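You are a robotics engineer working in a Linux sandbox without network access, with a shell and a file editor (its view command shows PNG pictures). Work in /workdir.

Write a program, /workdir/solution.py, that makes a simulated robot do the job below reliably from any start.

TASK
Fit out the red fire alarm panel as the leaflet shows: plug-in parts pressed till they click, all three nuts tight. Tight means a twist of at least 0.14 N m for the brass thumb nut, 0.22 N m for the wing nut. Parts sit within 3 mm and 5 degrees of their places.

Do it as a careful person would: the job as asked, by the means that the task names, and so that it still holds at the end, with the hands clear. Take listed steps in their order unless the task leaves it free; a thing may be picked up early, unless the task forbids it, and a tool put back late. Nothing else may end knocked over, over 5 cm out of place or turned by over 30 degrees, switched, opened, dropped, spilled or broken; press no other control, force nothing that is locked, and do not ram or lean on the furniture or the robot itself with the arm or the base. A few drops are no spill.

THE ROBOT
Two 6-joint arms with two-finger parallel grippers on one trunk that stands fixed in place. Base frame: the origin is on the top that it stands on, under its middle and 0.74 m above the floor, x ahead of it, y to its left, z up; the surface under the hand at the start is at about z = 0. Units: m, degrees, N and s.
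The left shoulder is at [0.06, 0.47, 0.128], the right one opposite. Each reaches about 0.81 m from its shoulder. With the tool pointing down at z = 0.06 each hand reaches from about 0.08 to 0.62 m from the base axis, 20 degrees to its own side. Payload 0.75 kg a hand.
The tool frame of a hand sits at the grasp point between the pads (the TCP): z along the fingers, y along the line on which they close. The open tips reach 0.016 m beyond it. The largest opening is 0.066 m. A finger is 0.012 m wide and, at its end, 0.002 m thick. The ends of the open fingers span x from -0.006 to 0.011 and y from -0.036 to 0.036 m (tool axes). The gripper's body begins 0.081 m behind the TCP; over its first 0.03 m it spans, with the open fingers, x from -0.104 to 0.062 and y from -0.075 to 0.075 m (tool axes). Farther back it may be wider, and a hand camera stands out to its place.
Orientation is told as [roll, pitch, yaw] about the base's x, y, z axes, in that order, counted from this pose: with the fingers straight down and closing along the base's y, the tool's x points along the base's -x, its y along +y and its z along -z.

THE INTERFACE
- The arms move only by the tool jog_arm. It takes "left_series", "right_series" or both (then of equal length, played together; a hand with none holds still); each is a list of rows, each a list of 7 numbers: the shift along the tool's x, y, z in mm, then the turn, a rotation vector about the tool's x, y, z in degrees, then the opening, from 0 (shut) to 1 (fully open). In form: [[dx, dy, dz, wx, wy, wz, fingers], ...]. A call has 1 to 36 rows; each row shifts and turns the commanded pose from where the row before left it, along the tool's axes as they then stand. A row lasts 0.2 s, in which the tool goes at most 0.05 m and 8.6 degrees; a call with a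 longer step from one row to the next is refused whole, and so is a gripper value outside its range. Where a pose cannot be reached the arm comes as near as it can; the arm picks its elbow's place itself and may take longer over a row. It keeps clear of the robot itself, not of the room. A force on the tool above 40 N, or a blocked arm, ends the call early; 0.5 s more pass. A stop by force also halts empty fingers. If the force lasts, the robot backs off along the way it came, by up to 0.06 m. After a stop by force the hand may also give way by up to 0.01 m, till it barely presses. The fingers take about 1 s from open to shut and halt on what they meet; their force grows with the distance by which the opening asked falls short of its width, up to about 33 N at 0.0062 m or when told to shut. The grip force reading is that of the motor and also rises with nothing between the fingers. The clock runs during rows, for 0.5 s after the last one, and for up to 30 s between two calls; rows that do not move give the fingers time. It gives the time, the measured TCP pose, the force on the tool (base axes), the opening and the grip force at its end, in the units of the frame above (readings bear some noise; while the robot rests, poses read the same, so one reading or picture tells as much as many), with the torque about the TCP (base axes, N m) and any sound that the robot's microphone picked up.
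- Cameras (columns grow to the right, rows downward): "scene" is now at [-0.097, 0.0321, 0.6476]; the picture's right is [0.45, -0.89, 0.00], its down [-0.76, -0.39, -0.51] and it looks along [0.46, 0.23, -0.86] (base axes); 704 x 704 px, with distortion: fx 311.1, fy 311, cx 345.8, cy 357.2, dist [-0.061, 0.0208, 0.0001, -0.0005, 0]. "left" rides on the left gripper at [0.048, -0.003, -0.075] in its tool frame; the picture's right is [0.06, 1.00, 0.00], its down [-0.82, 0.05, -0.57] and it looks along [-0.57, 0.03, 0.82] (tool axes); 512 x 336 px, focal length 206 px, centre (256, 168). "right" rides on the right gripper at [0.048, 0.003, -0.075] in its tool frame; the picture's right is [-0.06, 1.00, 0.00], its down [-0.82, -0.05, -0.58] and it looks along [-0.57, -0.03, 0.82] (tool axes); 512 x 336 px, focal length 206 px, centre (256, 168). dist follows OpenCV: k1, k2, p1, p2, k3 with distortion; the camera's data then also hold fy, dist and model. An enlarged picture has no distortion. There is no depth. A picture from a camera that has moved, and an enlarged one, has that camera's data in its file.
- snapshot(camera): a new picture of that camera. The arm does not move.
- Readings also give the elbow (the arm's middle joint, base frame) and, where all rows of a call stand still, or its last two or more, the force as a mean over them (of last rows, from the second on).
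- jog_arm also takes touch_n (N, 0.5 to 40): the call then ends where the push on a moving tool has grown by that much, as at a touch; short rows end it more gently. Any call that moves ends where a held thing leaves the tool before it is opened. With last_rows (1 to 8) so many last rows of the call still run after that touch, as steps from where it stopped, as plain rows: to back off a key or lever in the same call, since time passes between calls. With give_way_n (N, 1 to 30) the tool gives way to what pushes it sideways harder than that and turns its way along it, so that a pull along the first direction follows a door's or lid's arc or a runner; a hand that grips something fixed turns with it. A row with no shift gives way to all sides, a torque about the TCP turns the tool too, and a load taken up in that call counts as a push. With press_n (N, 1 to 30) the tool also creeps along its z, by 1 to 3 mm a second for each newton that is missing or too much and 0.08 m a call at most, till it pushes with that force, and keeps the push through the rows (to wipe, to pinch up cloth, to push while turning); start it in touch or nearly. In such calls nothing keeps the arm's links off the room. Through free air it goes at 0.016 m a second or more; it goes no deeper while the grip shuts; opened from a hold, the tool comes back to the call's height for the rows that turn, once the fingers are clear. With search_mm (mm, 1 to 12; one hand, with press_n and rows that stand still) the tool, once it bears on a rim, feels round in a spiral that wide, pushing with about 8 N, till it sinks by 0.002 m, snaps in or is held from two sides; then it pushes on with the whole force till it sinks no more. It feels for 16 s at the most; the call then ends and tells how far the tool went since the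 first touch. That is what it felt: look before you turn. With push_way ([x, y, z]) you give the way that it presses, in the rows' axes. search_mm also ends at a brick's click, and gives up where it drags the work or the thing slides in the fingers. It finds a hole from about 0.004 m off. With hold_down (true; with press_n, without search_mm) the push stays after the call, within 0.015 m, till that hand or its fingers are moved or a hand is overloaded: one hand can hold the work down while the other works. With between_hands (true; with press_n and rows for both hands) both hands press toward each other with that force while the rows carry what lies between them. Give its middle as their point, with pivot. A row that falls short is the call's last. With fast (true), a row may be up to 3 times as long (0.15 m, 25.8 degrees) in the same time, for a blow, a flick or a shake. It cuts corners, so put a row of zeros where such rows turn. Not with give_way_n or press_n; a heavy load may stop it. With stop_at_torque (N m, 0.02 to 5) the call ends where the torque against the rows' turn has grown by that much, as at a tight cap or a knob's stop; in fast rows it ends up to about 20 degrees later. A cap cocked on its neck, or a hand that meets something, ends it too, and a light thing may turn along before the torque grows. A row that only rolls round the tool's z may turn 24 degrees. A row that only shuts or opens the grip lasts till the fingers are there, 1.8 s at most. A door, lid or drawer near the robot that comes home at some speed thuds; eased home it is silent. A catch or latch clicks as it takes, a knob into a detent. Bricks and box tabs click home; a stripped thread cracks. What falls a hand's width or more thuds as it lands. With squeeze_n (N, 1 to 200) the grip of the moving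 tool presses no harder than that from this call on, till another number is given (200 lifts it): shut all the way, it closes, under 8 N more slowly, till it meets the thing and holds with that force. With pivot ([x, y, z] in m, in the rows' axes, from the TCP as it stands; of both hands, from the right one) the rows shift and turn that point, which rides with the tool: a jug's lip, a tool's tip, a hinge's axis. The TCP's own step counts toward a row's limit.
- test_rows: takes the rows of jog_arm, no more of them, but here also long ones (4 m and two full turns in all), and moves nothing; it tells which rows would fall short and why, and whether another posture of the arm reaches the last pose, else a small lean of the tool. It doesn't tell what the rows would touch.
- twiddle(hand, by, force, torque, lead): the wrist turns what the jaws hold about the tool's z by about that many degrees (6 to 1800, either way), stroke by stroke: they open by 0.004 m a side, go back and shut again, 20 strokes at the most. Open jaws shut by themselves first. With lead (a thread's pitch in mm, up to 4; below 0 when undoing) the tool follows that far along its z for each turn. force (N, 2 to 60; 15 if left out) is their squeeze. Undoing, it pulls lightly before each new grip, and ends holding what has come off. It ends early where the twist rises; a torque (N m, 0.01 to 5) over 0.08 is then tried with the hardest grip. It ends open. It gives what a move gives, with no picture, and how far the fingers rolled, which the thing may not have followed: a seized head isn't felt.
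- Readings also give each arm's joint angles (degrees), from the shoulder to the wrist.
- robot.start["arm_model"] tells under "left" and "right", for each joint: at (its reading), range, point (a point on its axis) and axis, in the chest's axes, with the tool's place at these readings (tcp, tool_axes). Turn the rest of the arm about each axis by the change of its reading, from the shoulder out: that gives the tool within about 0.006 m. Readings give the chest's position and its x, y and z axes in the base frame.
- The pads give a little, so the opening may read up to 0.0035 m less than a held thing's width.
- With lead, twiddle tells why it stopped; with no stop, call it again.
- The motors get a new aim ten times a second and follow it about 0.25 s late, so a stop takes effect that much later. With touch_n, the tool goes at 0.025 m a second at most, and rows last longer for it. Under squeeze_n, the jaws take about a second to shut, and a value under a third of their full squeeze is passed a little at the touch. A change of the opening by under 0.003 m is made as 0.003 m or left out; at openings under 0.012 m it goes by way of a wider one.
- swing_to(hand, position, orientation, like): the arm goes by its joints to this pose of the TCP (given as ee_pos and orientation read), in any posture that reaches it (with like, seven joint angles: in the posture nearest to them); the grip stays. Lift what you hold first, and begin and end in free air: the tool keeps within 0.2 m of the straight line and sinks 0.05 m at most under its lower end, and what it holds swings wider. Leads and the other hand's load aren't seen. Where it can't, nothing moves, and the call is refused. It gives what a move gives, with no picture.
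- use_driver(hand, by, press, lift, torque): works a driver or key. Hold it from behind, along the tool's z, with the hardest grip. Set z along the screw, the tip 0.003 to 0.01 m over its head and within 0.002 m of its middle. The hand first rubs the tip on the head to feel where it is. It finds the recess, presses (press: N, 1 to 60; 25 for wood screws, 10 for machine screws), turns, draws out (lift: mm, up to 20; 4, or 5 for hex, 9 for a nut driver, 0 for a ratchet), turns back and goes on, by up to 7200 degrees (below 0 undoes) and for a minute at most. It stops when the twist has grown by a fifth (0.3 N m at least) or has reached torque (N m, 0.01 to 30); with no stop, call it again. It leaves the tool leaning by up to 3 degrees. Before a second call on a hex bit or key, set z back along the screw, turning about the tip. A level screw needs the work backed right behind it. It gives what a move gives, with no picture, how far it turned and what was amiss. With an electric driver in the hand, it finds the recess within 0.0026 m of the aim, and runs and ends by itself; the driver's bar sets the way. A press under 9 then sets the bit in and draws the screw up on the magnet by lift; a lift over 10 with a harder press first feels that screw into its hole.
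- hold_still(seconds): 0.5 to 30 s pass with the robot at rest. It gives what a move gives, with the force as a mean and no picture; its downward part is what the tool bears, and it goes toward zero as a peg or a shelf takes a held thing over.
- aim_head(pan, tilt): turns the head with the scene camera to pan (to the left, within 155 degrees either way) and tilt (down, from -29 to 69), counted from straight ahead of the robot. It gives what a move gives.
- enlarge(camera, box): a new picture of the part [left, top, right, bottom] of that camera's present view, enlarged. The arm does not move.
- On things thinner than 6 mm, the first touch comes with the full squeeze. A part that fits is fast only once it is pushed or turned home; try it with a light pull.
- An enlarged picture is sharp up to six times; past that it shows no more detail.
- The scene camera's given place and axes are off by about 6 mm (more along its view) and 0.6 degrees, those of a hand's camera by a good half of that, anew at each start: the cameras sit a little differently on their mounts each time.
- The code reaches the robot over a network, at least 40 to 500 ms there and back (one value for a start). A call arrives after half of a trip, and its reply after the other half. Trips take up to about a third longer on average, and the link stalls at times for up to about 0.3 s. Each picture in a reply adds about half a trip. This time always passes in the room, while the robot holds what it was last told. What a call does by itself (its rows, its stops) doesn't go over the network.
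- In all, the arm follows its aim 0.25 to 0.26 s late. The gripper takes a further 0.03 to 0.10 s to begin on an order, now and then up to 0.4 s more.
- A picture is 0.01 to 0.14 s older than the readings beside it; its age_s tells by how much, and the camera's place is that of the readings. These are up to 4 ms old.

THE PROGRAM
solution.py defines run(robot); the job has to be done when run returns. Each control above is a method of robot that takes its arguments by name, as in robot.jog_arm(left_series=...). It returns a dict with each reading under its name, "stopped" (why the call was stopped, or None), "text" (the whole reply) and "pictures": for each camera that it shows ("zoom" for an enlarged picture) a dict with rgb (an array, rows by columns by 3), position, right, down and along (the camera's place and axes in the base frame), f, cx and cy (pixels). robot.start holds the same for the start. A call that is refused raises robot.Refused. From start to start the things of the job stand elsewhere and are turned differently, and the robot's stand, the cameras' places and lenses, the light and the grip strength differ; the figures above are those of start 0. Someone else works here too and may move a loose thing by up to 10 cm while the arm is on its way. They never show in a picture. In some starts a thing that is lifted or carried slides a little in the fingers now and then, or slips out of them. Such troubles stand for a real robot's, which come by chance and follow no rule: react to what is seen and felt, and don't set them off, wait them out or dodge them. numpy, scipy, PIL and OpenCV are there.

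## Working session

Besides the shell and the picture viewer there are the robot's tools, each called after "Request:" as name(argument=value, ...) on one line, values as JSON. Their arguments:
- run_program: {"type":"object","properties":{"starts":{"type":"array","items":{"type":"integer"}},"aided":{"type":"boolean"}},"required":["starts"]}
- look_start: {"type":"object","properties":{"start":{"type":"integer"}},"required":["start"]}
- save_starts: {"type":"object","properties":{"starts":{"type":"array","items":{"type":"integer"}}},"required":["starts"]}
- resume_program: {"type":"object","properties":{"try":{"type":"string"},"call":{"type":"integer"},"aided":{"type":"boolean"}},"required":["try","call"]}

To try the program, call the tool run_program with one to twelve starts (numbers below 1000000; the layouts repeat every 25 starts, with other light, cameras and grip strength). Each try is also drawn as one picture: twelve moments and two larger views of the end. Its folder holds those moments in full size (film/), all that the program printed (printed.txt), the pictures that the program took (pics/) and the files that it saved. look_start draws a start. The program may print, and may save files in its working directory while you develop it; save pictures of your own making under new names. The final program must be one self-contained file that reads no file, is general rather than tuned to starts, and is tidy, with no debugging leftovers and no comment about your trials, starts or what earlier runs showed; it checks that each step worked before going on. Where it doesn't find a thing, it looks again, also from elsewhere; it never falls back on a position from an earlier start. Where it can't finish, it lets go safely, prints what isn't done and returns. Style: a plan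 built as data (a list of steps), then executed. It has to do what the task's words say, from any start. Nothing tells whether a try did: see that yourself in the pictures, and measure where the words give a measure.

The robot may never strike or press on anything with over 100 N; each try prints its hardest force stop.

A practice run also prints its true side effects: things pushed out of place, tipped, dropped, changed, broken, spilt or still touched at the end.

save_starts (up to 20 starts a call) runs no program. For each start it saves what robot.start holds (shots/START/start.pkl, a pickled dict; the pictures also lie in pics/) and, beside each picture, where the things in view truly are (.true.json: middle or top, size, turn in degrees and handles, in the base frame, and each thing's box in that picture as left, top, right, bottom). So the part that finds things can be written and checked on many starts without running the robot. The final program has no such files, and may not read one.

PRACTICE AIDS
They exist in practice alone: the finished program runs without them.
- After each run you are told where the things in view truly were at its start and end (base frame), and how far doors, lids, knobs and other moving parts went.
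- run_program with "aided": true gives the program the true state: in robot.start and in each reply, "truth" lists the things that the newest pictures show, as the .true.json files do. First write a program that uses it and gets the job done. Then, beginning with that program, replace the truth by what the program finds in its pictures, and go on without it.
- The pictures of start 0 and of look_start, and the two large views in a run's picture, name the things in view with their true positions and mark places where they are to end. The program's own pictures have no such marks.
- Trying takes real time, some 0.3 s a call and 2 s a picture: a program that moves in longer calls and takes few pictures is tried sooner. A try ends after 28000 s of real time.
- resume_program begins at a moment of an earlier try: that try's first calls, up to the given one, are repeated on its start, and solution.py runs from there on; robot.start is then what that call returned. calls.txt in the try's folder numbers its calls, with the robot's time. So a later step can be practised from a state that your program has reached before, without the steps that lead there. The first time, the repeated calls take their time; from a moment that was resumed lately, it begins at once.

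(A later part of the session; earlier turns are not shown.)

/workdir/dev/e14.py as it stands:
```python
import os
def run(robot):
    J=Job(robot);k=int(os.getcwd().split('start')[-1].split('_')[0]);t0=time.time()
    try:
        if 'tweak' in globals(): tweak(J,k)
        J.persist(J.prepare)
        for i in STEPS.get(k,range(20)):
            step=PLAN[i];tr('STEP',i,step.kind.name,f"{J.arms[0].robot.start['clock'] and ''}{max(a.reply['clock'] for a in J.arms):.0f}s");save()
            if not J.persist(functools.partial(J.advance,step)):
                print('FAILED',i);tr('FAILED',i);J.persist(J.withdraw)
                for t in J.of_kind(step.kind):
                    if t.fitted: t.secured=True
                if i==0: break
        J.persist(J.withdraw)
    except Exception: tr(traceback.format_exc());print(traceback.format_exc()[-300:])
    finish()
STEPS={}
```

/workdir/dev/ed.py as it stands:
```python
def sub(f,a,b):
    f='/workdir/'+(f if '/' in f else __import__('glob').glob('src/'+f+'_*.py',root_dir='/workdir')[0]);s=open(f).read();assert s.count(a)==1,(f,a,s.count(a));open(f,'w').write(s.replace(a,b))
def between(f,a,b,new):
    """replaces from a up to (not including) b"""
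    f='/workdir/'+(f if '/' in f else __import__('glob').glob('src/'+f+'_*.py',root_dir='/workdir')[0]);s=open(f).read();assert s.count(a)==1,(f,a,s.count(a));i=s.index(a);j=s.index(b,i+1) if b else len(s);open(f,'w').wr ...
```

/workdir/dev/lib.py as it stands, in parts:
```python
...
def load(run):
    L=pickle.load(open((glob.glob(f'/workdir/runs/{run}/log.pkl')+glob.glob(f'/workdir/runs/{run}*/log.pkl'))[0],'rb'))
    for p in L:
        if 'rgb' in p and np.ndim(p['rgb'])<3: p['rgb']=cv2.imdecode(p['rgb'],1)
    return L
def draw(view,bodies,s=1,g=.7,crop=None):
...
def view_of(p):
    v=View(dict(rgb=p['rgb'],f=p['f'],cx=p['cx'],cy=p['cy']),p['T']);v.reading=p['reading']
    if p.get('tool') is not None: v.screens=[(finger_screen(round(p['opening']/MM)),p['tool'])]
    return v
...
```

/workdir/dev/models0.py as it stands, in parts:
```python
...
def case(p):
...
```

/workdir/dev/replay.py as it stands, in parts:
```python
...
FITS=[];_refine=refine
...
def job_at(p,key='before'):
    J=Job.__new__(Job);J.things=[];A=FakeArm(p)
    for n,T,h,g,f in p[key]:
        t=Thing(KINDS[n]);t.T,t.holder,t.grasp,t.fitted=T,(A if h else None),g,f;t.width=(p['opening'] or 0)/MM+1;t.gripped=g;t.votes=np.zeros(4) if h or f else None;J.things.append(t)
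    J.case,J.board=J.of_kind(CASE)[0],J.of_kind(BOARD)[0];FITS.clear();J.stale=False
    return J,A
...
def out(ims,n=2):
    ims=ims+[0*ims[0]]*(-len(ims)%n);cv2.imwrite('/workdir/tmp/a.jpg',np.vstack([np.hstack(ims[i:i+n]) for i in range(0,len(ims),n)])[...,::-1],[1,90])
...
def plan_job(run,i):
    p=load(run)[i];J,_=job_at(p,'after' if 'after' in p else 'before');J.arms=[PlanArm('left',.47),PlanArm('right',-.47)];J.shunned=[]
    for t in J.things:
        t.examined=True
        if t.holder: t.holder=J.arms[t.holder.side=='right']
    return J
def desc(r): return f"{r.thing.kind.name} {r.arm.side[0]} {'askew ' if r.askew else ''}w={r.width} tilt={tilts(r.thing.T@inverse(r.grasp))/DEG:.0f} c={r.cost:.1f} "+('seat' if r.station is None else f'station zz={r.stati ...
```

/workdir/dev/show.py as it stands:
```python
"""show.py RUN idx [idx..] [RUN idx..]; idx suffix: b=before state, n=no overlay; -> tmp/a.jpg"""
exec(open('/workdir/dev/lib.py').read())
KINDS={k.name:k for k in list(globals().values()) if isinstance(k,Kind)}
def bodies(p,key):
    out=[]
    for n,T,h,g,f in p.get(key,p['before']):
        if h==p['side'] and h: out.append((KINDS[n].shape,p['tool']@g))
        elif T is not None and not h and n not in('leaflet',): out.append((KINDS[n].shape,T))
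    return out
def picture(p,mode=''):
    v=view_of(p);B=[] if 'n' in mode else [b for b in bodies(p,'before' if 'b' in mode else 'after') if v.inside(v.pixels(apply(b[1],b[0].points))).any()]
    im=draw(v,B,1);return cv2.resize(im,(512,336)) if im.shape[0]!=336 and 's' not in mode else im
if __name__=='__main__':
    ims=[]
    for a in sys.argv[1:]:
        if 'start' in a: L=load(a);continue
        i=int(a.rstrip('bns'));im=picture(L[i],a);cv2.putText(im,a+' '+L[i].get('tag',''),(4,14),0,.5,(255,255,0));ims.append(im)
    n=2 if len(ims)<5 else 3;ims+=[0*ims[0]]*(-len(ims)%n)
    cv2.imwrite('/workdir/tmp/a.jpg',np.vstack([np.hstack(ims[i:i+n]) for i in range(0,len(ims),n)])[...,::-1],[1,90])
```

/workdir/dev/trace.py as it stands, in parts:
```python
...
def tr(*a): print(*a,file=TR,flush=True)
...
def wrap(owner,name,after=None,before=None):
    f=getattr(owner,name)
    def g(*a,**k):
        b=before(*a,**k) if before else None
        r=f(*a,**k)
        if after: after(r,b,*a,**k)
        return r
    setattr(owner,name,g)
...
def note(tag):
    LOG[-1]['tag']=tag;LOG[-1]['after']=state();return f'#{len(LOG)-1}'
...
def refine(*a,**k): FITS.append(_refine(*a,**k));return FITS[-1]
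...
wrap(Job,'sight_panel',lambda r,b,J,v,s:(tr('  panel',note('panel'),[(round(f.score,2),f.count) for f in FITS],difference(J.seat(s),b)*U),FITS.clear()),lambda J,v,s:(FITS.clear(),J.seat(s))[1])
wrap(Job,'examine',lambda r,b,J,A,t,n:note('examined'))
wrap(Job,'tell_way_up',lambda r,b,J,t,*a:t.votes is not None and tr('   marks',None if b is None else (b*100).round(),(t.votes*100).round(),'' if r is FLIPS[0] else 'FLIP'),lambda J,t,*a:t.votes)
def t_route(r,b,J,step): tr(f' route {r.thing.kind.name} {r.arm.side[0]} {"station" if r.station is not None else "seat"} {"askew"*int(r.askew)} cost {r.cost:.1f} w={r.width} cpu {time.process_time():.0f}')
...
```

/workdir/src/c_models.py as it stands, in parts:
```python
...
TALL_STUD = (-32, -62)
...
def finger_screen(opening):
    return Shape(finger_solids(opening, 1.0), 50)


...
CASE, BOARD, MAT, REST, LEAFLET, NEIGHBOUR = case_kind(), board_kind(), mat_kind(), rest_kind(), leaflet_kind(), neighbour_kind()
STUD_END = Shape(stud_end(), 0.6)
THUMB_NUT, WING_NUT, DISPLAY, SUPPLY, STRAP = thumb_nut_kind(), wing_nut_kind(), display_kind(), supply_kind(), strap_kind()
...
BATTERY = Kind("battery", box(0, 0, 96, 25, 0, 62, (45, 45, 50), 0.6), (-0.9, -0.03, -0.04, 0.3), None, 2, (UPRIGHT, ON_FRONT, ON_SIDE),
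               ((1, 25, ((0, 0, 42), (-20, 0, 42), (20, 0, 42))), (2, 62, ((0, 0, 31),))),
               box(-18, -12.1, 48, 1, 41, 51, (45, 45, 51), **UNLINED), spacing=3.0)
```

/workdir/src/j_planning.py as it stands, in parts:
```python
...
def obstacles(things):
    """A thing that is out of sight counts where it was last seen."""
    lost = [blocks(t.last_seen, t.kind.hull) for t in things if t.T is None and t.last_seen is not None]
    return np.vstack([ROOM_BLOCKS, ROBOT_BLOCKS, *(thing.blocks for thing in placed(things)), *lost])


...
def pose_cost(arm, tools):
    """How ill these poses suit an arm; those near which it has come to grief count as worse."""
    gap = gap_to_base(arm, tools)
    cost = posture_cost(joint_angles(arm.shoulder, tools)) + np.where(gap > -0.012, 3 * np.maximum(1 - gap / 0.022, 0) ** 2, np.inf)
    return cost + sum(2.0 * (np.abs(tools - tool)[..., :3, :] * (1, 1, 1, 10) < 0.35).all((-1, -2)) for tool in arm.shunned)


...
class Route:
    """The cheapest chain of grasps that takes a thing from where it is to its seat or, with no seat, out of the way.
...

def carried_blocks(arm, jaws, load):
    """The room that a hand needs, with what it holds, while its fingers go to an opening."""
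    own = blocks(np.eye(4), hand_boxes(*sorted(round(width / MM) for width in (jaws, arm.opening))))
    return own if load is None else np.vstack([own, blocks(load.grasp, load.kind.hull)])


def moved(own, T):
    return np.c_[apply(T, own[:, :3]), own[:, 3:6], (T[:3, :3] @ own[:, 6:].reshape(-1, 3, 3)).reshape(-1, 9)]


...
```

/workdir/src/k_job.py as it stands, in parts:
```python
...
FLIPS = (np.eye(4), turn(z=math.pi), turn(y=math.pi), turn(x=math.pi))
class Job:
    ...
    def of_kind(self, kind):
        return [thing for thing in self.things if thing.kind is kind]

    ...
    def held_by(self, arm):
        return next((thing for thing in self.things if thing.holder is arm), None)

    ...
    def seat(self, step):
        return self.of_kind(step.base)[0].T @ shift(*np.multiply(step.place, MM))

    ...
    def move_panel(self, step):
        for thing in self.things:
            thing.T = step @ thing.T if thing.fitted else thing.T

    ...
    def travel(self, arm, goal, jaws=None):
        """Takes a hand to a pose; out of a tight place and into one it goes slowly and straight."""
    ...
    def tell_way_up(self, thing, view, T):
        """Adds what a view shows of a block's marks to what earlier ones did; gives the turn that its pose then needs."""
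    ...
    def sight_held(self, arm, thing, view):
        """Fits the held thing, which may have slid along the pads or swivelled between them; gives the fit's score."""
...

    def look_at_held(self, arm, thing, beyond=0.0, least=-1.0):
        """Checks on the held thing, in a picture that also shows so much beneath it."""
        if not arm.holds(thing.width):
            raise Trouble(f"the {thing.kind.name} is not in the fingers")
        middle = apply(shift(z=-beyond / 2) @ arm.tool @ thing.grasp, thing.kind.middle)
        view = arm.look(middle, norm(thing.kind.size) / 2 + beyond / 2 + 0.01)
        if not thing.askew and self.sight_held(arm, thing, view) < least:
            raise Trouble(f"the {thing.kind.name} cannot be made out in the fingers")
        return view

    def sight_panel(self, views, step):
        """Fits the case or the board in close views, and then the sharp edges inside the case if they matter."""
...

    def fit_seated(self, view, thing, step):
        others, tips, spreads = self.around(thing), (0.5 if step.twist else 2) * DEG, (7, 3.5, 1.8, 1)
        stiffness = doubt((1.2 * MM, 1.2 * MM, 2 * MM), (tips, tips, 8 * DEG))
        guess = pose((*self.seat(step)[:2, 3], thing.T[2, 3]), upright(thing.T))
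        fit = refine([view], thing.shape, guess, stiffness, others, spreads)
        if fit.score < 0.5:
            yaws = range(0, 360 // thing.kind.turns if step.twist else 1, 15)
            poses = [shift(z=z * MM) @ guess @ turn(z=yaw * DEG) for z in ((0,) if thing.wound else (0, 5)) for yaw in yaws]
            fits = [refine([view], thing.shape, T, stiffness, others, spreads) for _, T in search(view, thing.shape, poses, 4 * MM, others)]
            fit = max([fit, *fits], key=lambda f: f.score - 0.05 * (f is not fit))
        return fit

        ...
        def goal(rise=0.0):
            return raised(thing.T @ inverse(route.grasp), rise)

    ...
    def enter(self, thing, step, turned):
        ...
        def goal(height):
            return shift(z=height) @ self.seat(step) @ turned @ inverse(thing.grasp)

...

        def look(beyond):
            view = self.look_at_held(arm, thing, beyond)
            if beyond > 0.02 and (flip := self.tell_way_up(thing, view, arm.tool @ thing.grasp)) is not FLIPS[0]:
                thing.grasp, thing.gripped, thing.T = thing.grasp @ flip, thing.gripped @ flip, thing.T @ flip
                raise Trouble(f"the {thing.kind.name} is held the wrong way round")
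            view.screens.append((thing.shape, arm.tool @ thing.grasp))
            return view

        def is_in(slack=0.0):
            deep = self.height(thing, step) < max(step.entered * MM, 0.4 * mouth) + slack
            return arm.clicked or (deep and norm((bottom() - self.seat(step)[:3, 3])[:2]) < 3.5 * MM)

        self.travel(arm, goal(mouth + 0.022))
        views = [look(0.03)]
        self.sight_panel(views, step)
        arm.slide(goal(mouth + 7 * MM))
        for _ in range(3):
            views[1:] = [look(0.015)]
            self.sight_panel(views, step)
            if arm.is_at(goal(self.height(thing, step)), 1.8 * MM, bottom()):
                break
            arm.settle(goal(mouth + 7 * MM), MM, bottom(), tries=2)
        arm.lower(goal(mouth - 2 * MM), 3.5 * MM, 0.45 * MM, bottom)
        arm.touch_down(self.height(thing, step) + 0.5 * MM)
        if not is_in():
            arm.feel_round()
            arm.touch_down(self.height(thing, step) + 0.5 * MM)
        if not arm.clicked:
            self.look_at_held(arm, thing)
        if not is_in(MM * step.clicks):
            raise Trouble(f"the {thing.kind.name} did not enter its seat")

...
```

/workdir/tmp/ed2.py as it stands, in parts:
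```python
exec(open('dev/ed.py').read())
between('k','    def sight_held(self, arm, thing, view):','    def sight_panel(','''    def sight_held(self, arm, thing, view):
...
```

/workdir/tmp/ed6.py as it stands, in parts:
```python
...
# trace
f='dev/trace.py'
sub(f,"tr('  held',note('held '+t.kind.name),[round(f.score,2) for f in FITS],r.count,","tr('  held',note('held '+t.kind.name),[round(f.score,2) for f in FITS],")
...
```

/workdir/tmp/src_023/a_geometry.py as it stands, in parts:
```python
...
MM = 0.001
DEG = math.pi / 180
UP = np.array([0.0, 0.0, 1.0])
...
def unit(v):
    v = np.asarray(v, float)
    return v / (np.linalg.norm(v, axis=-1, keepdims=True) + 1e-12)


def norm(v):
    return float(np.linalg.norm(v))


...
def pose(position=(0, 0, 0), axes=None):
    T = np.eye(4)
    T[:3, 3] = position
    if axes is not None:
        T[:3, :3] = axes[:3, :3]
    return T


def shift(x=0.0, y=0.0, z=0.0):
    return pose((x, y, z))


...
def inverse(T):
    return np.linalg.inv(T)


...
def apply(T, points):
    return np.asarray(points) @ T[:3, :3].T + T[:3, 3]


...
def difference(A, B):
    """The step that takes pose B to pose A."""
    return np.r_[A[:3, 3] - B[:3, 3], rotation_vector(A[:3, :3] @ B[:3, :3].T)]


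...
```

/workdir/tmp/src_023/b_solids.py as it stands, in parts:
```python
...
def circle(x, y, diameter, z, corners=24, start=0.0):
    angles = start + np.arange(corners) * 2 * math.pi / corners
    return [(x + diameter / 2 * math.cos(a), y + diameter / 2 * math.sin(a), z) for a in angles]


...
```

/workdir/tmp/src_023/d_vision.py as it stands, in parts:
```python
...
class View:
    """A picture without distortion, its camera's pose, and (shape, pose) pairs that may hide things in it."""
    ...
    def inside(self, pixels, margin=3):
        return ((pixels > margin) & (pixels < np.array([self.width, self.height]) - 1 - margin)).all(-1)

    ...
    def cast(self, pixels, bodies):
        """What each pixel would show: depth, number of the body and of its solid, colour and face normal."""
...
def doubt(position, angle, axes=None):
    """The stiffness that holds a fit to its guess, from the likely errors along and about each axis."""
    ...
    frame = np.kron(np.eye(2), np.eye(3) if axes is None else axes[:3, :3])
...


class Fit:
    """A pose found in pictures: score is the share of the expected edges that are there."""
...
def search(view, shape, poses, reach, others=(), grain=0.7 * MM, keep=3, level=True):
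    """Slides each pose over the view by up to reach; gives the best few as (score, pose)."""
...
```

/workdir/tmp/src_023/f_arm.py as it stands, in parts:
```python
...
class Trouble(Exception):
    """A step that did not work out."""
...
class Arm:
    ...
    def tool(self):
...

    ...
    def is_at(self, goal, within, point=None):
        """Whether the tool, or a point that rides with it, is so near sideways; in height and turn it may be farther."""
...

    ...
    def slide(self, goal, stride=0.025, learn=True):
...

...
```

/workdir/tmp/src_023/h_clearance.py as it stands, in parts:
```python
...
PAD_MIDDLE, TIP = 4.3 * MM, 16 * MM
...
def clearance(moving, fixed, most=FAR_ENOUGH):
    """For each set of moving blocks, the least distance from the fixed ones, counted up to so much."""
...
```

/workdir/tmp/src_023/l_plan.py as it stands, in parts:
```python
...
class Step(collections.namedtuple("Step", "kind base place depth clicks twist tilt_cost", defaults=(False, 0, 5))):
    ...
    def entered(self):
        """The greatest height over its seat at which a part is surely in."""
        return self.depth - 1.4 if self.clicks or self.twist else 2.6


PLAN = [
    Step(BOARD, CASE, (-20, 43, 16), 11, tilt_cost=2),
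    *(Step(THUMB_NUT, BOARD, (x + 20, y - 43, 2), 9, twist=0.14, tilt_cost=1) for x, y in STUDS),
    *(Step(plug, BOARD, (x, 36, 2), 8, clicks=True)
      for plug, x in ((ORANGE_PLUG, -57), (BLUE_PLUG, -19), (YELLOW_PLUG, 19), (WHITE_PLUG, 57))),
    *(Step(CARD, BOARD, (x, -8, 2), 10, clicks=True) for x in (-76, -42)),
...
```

View /workdir/tmp/a.jpg

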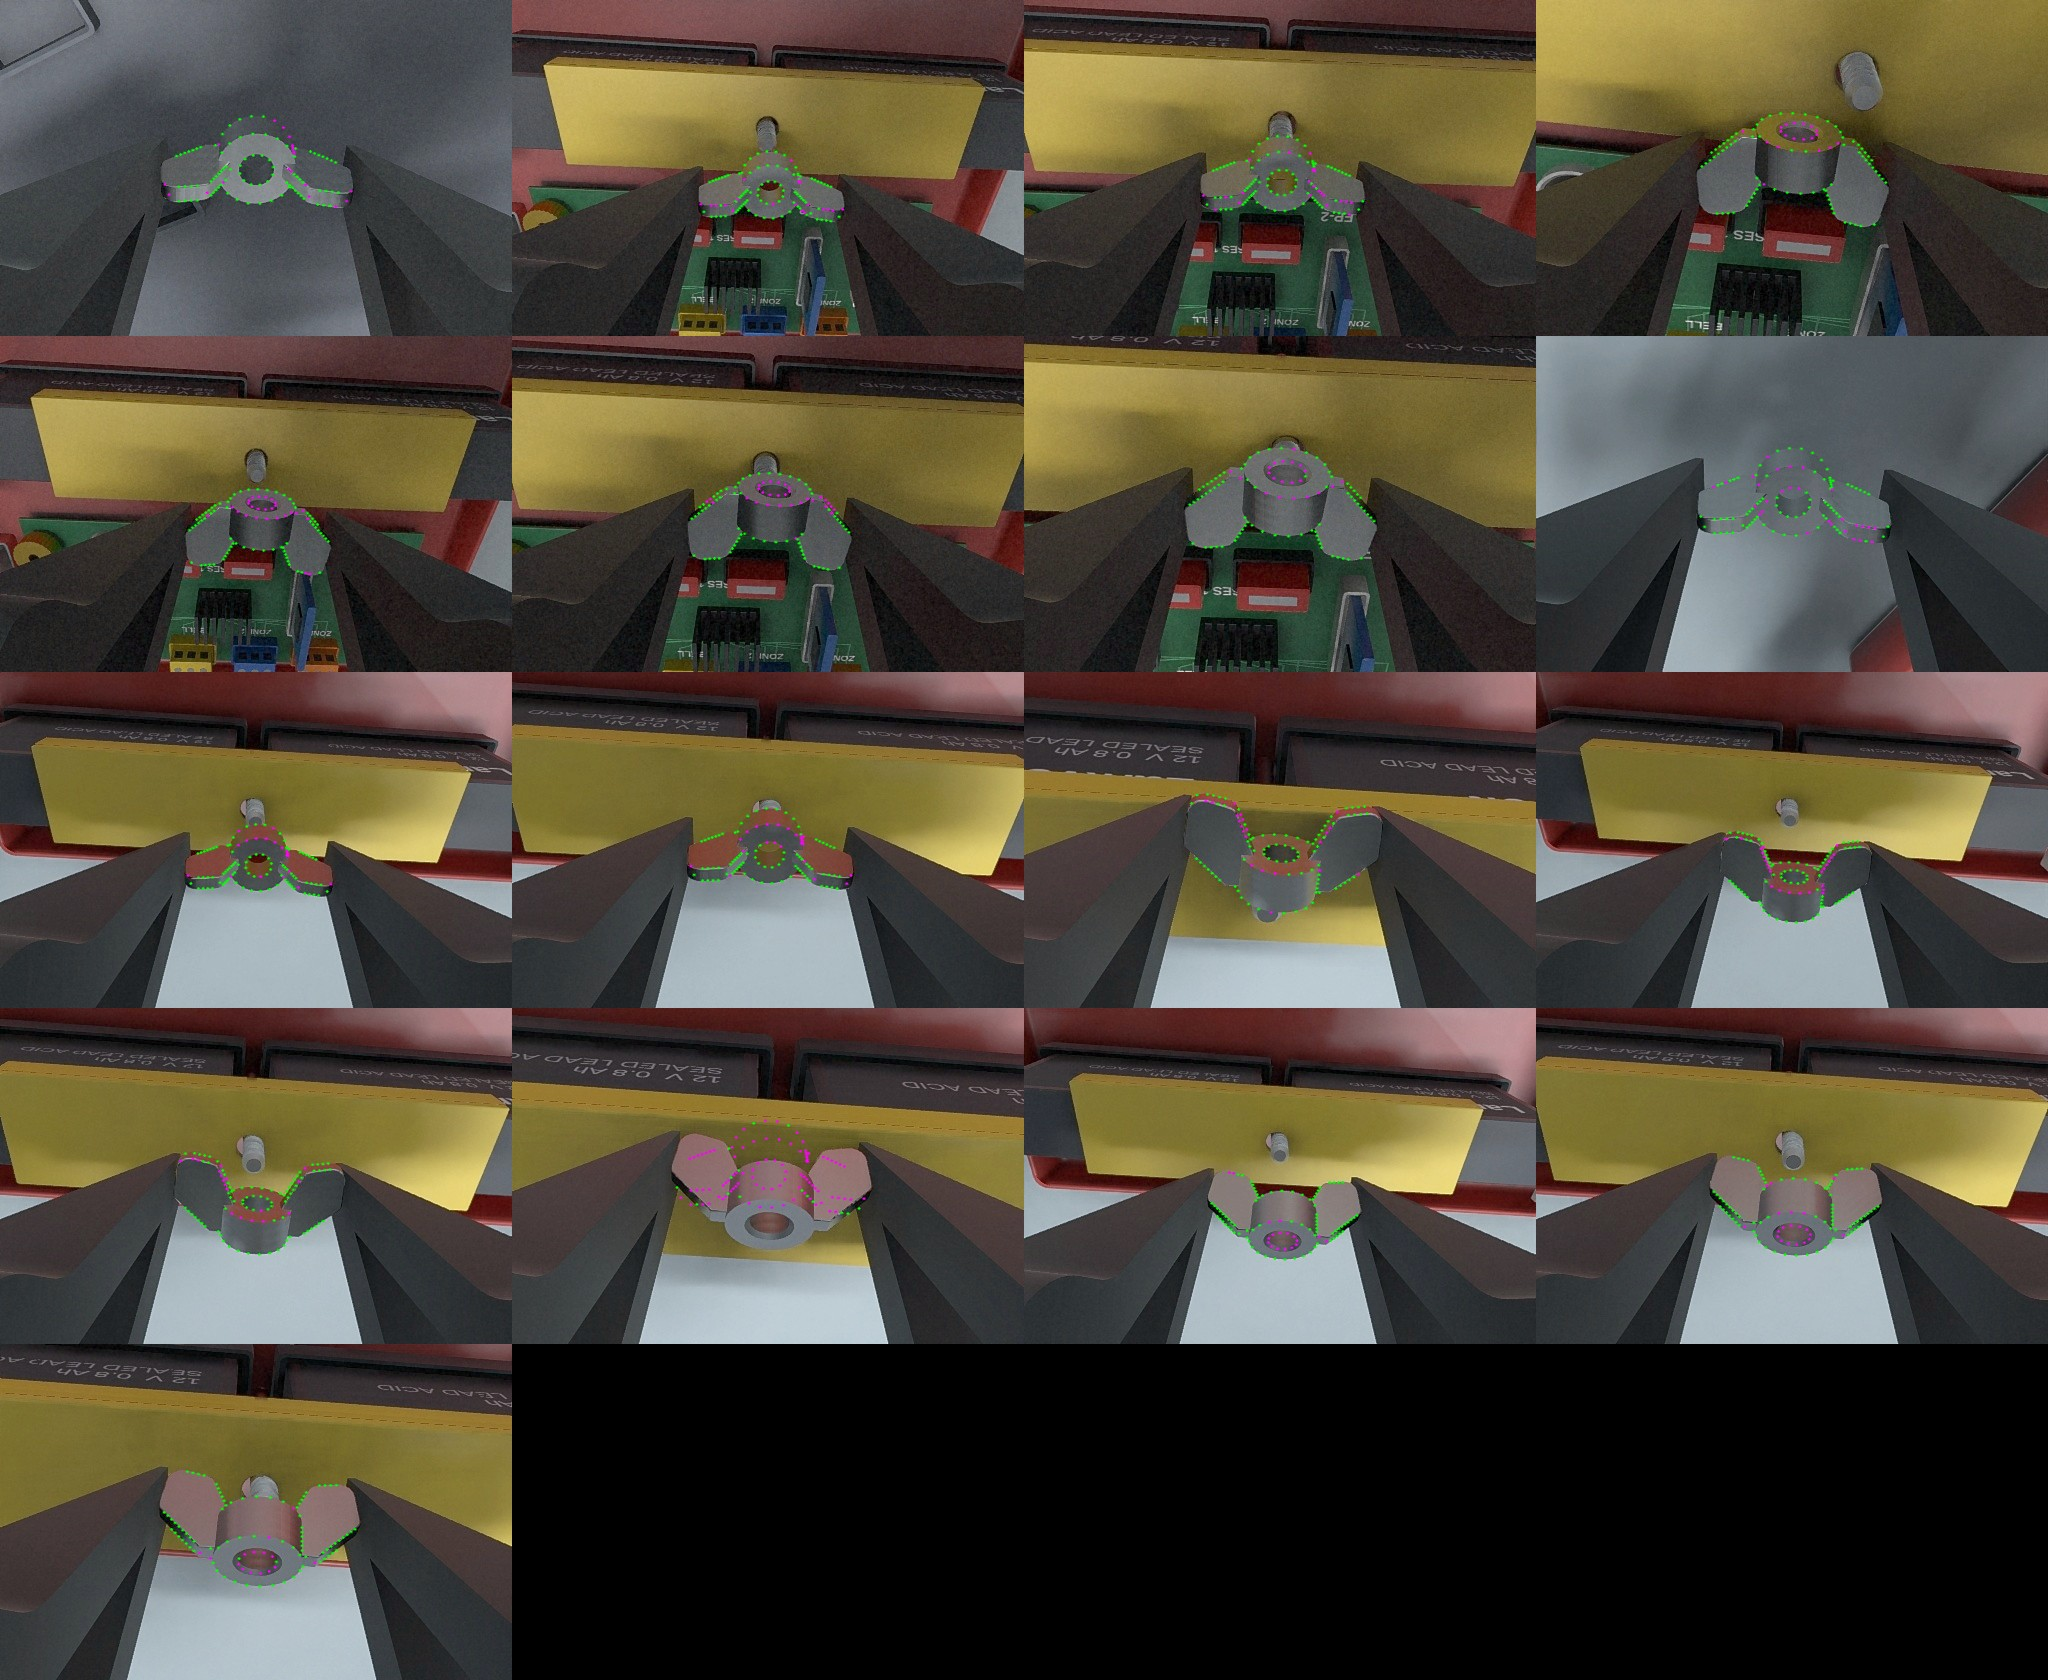

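```bash
cd /workdir
cat > tmp/t56.py <<'EOF'
exec(open('/workdir/dev/replay.py').read())
ims=[];n=0
for d in sorted(glob.glob('/workdir/runs/023_*')+glob.glob('/workdir/runs/021_*')):
    run=os.path.basename(d);L=load(run)
    import re
    low={int(m[1]) for m in re.finditer(r'held #(\d+) \[([^\]]*)\]',open(d+'/trace.txt').read()) if max(map(float,m[2].split(',')))<.36}
    for i in sorted(low):
        p=L[i]
        if not any(h for n,T,h,g,f in p['before']): continue
        J,A=job_at(p);t=J.held_by(A);v=view_of(p);g0=t.grasp
        if t.kind is WING_NUT and run in('023_start37','023_start45'): continue
        try: s=round(J.sight_held(A,t,v),2)
        except Trouble as e: s='SWIVEL'
        print(run,i,t.kind.name,s,round(max([f.score for f in FITS[6:]],default=0),2))
        if s=='SWIVEL' or s<.25: ims.append(draw(v,[(t.shape,A.tool@t.grasp)],1))
if ims: out(ims[:12],4)
EOF
python3 tmp/t56.py; grep -n "def circle" -A6 src/b_solids.py; grep -h "TROUBLE.*strap\|TROUBLE.*wing" runs/02[13]_*/trace.txt | sed 's/#.*//' | sort | uniq -c
```

```text
021_start13 135 white plug 0.35 0
021_start13 138 white plug 0.32 0.27
021_start13 139 white plug 0.35 0
021_start13 140 white plug 0.34 0
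021_start13 141 white plug 0.33 0
021_start20 179 relay 0.3 0.14
021_start22 159 white plug 0.34 0
021_start23 146 white plug 0.37 0
023_start27 149 white plug 0.31 0.25
023_start32 156 white plug 0.33 0.26
023_start32 180 relay 0.37 0
023_start44 152 white plug 0.33 0
023_start44 153 white plug 0.35 0
36:def circle(x, y, diameter, z, corners=24, start=0.0):
37-    angles = start + np.arange(corners) * 2 * math.pi / corners
38-    return [(x + diameter / 2 * math.cos(a), y + diameter / 2 * math.sin(a), z) for a in angles]
39-
40-
41-def box(x, y, length, width, low, high, colour, bevel=0.0, **edges):
42-    return [Solid(oblong(x, y, length, width, low), oblong(x, y, length, width, high), colour, bevel, **edges)]
      1 TROUBLE no way to handle the strap 
      8 TROUBLE no way to handle the wing nut 
      2 TROUBLE the fingers did not get round the wing nut 
      6 TROUBLE the fingers missed the wing nut 
      5 TROUBLE the strap did not enter its seat 
      3 TROUBLE the wing nut did not enter its seat 
      2 TROUBLE the wing nut is not in its seat 
     12 TROUBLE the wing nut is not where it was 
```

```bash
cd /workdir; cat > tmp/ed3.py <<'EOF'
exec(open('dev/ed.py').read())
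sub('j','''def carried_blocks(arm, jaws, load):''','''def peephole(arm, tool, load, point, fixed):
    """A pose of the tool beside a given one, from which its camera sees a point past the fingers and what they hold."""
    offsets = np.array([spot for away in (20, 30, 40) for spot in circle(0, 0, 2 * away * MM, 0, 12)])
    tools, own = np.array([pose(offset) @ tool for offset in offsets]), carried_blocks(arm, arm.jaws, load)
    cost = pose_cost(arm, tools) + 30 * np.linalg.norm(offsets, axis=1)
    cost[clearance(np.array([moved(own, T) for T in tools]), fixed) < 6 * MM] = np.inf
    spots = point + np.array([(0, 0, 0), *circle(0, 0, 0.01, 0, 8), *circle(0, 0, 0.02, 0, 8)])
    for i, T in enumerate(tools):
        view = View(arm.lens, T @ arm.mount)
        pixels = view.pixels(spots)
        hidden = view.cast(pixels, [(load.shape, T @ load.grasp), (finger_screen(round(arm.opening / MM)), T)])[1] >= 0
        cost[i] += 10 * np.mean(hidden | ~view.inside(pixels, 15)) + 2 * norm(unit(point - view.T[:3, 3])[:2])
    return tools[cost.argmin()] if np.isfinite(cost.min()) else tool


def carried_blocks(arm, jaws, load):''')
sub('k','''    def fit_seated(self, view, thing, step):''','''    def sight_stud(self, arm, thing, step, above):
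        """Looks past the held part at the end of the tall stud, since the batteries hide too much of the case."""
        def tip(T):
            return apply(T, STUD_END.middle + 7 * MM * UP)

        self.travel(arm, peephole(arm, above, thing, tip(self.case.T), obstacles(self.things)))
        screens, others = [(thing.shape, arm.tool @ thing.grasp)], [t.body for t in self.things if t.fitted and t.kind in (STRAP, BATTERY)]
        for _ in range(2):
            view, stiffness = arm.look(tip(self.case.T), 0.025, screens), doubt((3 * MM, 3 * MM, 0.2 * MM), 0.02 * DEG)
            starts = search(view, STUD_END, [self.case.T], 8 * MM, others, 0.4 * MM, 2)
            fit = max((refine([view], STUD_END, T, stiffness, others) for _, T in starts), key=lambda f: f.score, default=Fit(self.case.T))
            if fit.score > 0.5:
                return self.move_panel(shift(*(tip(fit.T) - tip(self.case.T))[:2]))
            self.sight_panel([arm.look(screens=screens)], step)

    def fit_seated(self, view, thing, step):''')
between('k','        def look(beyond):','        def is_in(','''        def look(beyond, earlier=()):
            view = self.look_at_held(arm, thing, beyond, 0.22)
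            if not earlier and (flip := self.tell_way_up(thing, view, arm.tool @ thing.grasp)) is not FLIPS[0]:
                thing.grasp, thing.gripped, thing.T = thing.grasp @ flip, thing.gripped @ flip, thing.T @ flip
                raise Trouble(f"the {thing.kind.name} is held the wrong way round")
            view.screens.append((thing.shape, arm.tool @ thing.grasp))
            if not step.on_tall_stud:
                self.sight_panel([*earlier, view], step)
            return view

''')
between('k','        self.travel(arm, goal(mouth + 0.022))','            if arm.is_at(goal(self.height','''        if step.on_tall_stud:
            self.sight_stud(arm, thing, step, goal(mouth + 0.022))
            arm.slide(goal(mouth + 0.018))
        else:
            self.travel(arm, goal(mouth + 0.022))
        first = look(0.03)
        arm.slide(goal(mouth + 7 * MM))
        for _ in range(3):
            look(0.015, [first])
''')
sub('k','''        if not arm.clicked:
            self.look_at_held(arm, thing)
        if not is_in(MM''','''        if not arm.clicked:
            self.look_at_held(arm, thing, least=0.2 if step.twist else -1)
        if not is_in(MM''')
sub('l','''        return self.depth - 1.4 if self.clicks or self.twist else 2.6
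''','''        return self.depth - 1.4 if self.clicks or self.twist else 2.6

    @property
    def on_tall_stud(self):
        return self.base is CASE and self.place[:2] == TALL_STUD
''')
sub('dev/trace.py',"wrap(Job,'examine',lambda r,b,J,A,t,n:note('examined'))","""wrap(Job,'examine',lambda r,b,J,A,t,n:note('examined'))
wrap(Job,'sight_stud',lambda r,b,J,A,t,s,a:tr('  stud',note('stud'),[(round(f.score,2),f.count) for f in FITS],difference(J.seat(s),b)*U,'off',(A.tool-a)[:3,3]@A.tool[:3,:3]*1000),lambda J,A,t,s,a:(FITS.clear(),J.seat(s))[1])""")
EOF
python3 tmp/ed3.py; sed -n '/def enter/,/def snap_in/p' src/k_job.py; grep -n "def shift\|def pose" -A4 src/a_geometry.py; cat src/h_clearance.py | head -40
```

```text
    def enter(self, thing, step, turned):
        """Guides a held part into the mouth of its seat, and lowers it till it meets something."""
        arm, mouth = thing.holder, step.depth * MM

        def goal(height):
            return shift(z=height) @ self.seat(step) @ turned @ inverse(thing.grasp)

        def bottom():
            return (arm.tool @ thing.grasp)[:3, 3]

        def look(beyond, earlier=()):
            view = self.look_at_held(arm, thing, beyond, 0.22)
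            if not earlier and (flip := self.tell_way_up(thing, view, arm.tool @ thing.grasp)) is not FLIPS[0]:
                thing.grasp, thing.gripped, thing.T = thing.grasp @ flip, thing.gripped @ flip, thing.T @ flip
                raise Trouble(f"the {thing.kind.name} is held the wrong way round")
            view.screens.append((thing.shape, arm.tool @ thing.grasp))
            if not step.on_tall_stud:
                self.sight_panel([*earlier, view], step)
            return view

        def is_in(slack=0.0):
            deep = self.height(thing, step) < max(step.entered * MM, 0.4 * mouth) + slack
            return arm.clicked or (deep and norm((bottom() - self.seat(step)[:3, 3])[:2]) < 3.5 * MM)

        if step.on_tall_stud:
            self.sight_stud(arm, thing, step, goal(mouth + 0.022))
            arm.slide(goal(mouth + 0.018))
        else:
            self.travel(arm, goal(mouth + 0.022))
        first = look(0.03)
        arm.slide(goal(mouth + 7 * MM))
        for _ in range(3):
            look(0.015, [first])
            if arm.is_at(goal(self.height(thing, step)), 1.8 * MM, bottom()):
                break
            arm.settle(goal(mouth + 7 * MM), MM, bottom(), tries=2)
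        arm.lower(goal(mouth - 2 * MM), 3.5 * MM, 0.45 * MM, bottom)
        arm.touch_down(self.height(thing, step) + 0.5 * MM)
        if not is_in():
            arm.feel_round()
            arm.touch_down(self.height(thing, step) + 0.5 * MM)
        if not arm.clicked:
            self.look_at_held(arm, thing, least=0.2 if step.twist else -1)
        if not is_in(MM * step.clicks):
            raise Trouble(f"the {thing.kind.name} did not enter its seat")

    def snap_in(self, thing, step):
41:def pose(position=(0, 0, 0), axes=None):
42-    T = np.eye(4)
43-    T[:3, 3] = position
44-    if axes is not None:
45-        T[:3, :3] = axes[:3, :3]
--
49:def shift(x=0.0, y=0.0, z=0.0):
50-    return pose((x, y, z))
51-
52-
53-def turn(x=0.0, y=0.0, z=0.0):
# ---------------------------------------------------------------------------
# Clearance. A block is a row of numbers: middle, half size, and a 3 x 3 matrix of axes.
# ---------------------------------------------------------------------------

FAR_ENOUGH = 12 * MM
PAD_MIDDLE, TIP = 4.3 * MM, 16 * MM


def blocks(T, boxes):
    """Boxes carried by one or many poses."""
    T = T[..., None, :, :]
    middles = (T[..., :3, :3] @ boxes[..., :3, None])[..., 0] + T[..., :3, 3]
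    return np.concatenate([middles, np.broadcast_to(boxes[..., 3:], middles.shape),
                           np.broadcast_to(T[..., :3, :3].reshape(*T.shape[:-2], 9), (*middles.shape[:-1], 9))], -1)


@functools.lru_cache(maxsize=None)
def hand_boxes(narrow, wide):
    """The room that the hand needs while its fingers move between two openings, given in millimetres."""
    rows = [(-40, 40, -80, 80, -78, -115), (28, 70, -18, 18, -64, -104), (-120, -36, -28, 28, -100, -169),
            (-45, 45, -50, 50, -112, -245)]
    for side in (-1, 1):
        for near, far in itertools.pairwise((0, 3, 8, 15, 25, 37, 50)):
            rows.append((-0.6 - 0.346 * far, 9.6 + 0.198 * far, side * (narrow / 2 + 0.095 * near),
                         side * (wide / 2 + 1.9 + 0.44 * far), 16 - near, 16 - far))
        rows.append((-26, 33, side * (narrow / 2 + 4), side * (wide / 2 + 32), -34, -81))
    return spans(rows)


def extents(group):
    return (np.abs(group[..., 6:].reshape(*group.shape[:-1], 3, 3)) @ group[..., 3:6, None])[..., 0]


def gaps(a, b):
    """The distance between the blocks of each pair, or somewhat less; below nothing where they overlap."""
    axes = a[:, 6:].reshape(-1, 3, 3).transpose(0, 2, 1)
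    R, t = axes @ b[:, 6:].reshape(-1, 3, 3), axes @ (b[:, :3] - a[:, :3])[..., None]
    size, ha, hb = np.abs(R), a[:, 3:6, None], b[:, None, 3:6]
    i, j = [1, 2, 0], [2, 0, 1]
    of_a = np.abs(t) - ha - (size * hb).sum(2, keepdims=True)
```

```bash
cd /workdir; cat > tmp/ed4.py <<'EOF'
exec(open('dev/ed.py').read())
sub('k',"self.look_at_held(arm, thing, beyond, 0.22)","self.look_at_held(arm, thing, beyond, step.twist)")
sub('k',"self.look_at_held(arm, thing, least=0.2 if step.twist else -1)","self.look_at_held(arm, thing, strict=step.twist)")
sub('k',"beyond=0.0, least=-1.0):","beyond=0.0, strict=False):")
sub('k',"self.sight_held(arm, thing, view) < least:","self.sight_held(arm, thing, view) < 0.22 and strict:")
sub('k','''"""Checks on the held thing, in a picture that also shows so much beneath it."""''','''"""Checks on the held thing, in a picture that also shows so much beneath it; with strict, it has to be made out."""''')
EOF
python3 tmp/ed4.py
cat > tmp/t57.py <<'EOF'
exec(open('/workdir/dev/replay.py').read())
import re
for run in ('023_start24','023_start37','023_start45','023_start39','023_start40','023_start41','023_start43','023_start44','023_start32','021_start12','021_start13','021_start19'):
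    L=load(run)
    for kind,si in ((STRAP,18),(WING_NUT,19)):
        idx=[i for i,p in enumerate(L) if p.get('tag','').startswith('sight '+kind.name)]
        if not idx: continue
        for i in (idx[0],idx[-1]):
            J=plan_job(run,i);t=J.of_kind(kind)[0];t0=time.time()
            R=Route(J.arms,J.things,t,J.seat(PLAN[si]),PLAN[si].tilt_cost)
            print(run,i,'zz=%.1f'%t.T[2,2],desc(R) if R.works else 'none',round(time.time()-t0,1), (inverse(R.grasp)@(PAD_MIDDLE,0,TIP,1))[:3]*1000)
EOF
python3 tmp/t57.py
```

```text
023_start24 263 zz=1.0 strap r w=33 tilt=1 c=1.7 seat 0.5 [0.  0.  3.5]
023_start24 264 zz=1.0 strap r w=33 tilt=13 c=1.6 seat 0.2 [0.647 0.    3.585]
023_start24 272 zz=0.0 wing nut r w=35.5 tilt=14 c=14.8 station zz=0.8 1.9 [ 0.107 -1.258  8.289]
023_start24 279 zz=1.0 wing nut r w=35.5 tilt=30 c=6.6 station zz=1.0 1.2 [ 0.    -3.5    5.938]
023_start37 273 zz=1.0 strap l w=33 tilt=1 c=2.3 seat 0.2 [ 0.  -0.   3.5]
023_start37 274 zz=1.0 strap l w=33 tilt=1 c=2.3 seat 0.2 [ 0.  -0.   3.5]
023_start37 283 zz=-0.0 none 0.1 [-0.008 -1.936 14.847]
023_start37 296 zz=1.0 wing nut l w=15.0 tilt=0 c=3.2 seat 0.1 [0. 0. 2.]
023_start45 277 zz=1.0 strap l w=33 tilt=0 c=1.5 seat 0.2 [ 0.  -0.   3.5]
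023_start45 278 zz=1.0 strap l w=33 tilt=0 c=1.5 seat 0.1 [ 0.  -0.   3.5]
023_start45 286 zz=-0.0 wing nut r w=35.5 tilt=20 c=14.3 station zz=0.8 1.3 [0.026 0.114 5.816]
023_start45 295 zz=1.0 wing nut l w=15.0 tilt=0 c=2.7 seat 0.1 [0. 0. 2.]
023_start39 253 zz=1.0 strap l w=33 tilt=1 c=1.2 seat 0.1 [ 0.  -0.   3.5]
023_start39 254 zz=1.0 strap l w=33 tilt=1 c=1.2 seat 0.1 [ 0.  -0.   3.5]
023_start39 262 zz=0.0 wing nut r w=35.5 tilt=15 c=17.3 station zz=0.8 0.6 [-0.089 -1.014  8.301]
023_start39 269 zz=1.0 wing nut r w=35.5 tilt=0 c=8.8 seat 0.5 [ 0. -0.  5.]
023_start40 298 zz=1.0 strap l w=33 tilt=1 c=2.1 seat 0.1 [ 0.  -0.   3.5]
023_start40 299 zz=1.0 strap l w=33 tilt=1 c=2.0 seat 0.1 [ 0.  -0.   3.5]
023_start40 307 zz=-0.0 wing nut r w=35.5 tilt=15 c=14.5 station zz=0.8 1.2 [-0.    -3.864 10.965]
023_start40 314 zz=1.0 wing nut r w=35.5 tilt=30 c=10.0 seat 0.5 [ 0.    -2.     8.536]
023_start41 313 zz=1.0 strap l w=33 tilt=15 c=1.7 seat 0.1 [-0.647  0.     3.585]
023_start41 314 zz=1.0 strap l w=33 tilt=15 c=1.7 seat 0.1 [-0.647  0.     3.585]
023_start41 322 zz=-0.0 none 0.6 [ 0.    -2.259 14.815]
023_start41 359 zz=1.0 wing nut l w=15.0 tilt=0 c=3.1 seat 0.1 [0. 0. 2.]
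023_start43 277 zz=1.0 strap l w=33 tilt=30 c=8.6 seat 0.4 [28.25  -0.     6.433]
023_start43 293 zz=1.0 strap l w=33 tilt=0 c=1.5 seat 0.1 [ 0.  -0.   3.5]
023_start43 301 zz=0.0 wing nut r w=35.5 tilt=45 c=12.1 seat 0.7 [-0.    -2.828  9.172]
023_start43 302 zz=-0.0 wing nut r w=35.5 tilt=45 c=12.1 seat 0.7 [-0.    -2.828  9.172]
023_start44 274 zz=1.0 strap l w=33 tilt=15 c=3.1 seat 0.2 [-0.647  0.     3.585]
023_start44 275 zz=1.0 strap l w=33 tilt=15 c=3.1 seat 0.2 [-0.647  0.     3.585]
023_start44 283 zz=-0.0 wing nut r w=35.5 tilt=45 c=9.4 station zz=1.0 1.0 [-0.    -2.828  9.172]
023_start44 284 zz=0.0 wing nut r w=35.5 tilt=45 c=9.3 station zz=1.0 1.0 [-0.    -2.828  9.172]
023_start32 288 zz=1.0 strap l w=33 tilt=15 c=2.0 seat 0.2 [-0.647  0.     3.585]
023_start32 289 zz=1.0 strap l w=33 tilt=15 c=2.2 seat 0.2 [-0.647  0.     3.585]
023_start32 297 zz=-0.0 wing nut l w=35.5 tilt=45 c=8.4 station zz=1.0 0.8 [-0.    -2.828  9.172]
023_start32 298 zz=-0.0 wing nut l w=35.5 tilt=45 c=8.4 station zz=1.0 0.8 [-0.    -2.828  9.172]
021_start13 278 zz=1.0 strap l w=33 tilt=15 c=2.6 seat 0.1 [27.353 -0.     3.585]
021_start13 279 zz=1.0 strap l w=33 tilt=15 c=2.7 seat 0.1 [27.353 -0.     3.585]
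021_start13 287 zz=0.0 wing nut r w=35.5 tilt=8 c=18.1 station zz=0.8 1.4 [-0.044 -5.871  8.109]
021_start13 294 zz=1.0 wing nut r w=35.5 tilt=30 c=9.8 seat 0.6 [0.    2.    8.536]
```

```bash
cd /workdir; cat > dev/x24.py <<'EOF'

MOST_MISHAPS=6
STEPS={k:[16,17,18,19] for k in (62,70,66,64,65,49,68,69,50,63)}
STEPS.update({67:[14,16,17,18,19],52:[14,16,17,18,19]})
EOF
cat src/*.py dev/trace.py dev/e14.py dev/x24.py > solution.py; python3 -c "import solution" && cp -r src tmp/src_024
```

```text
(no output)
```

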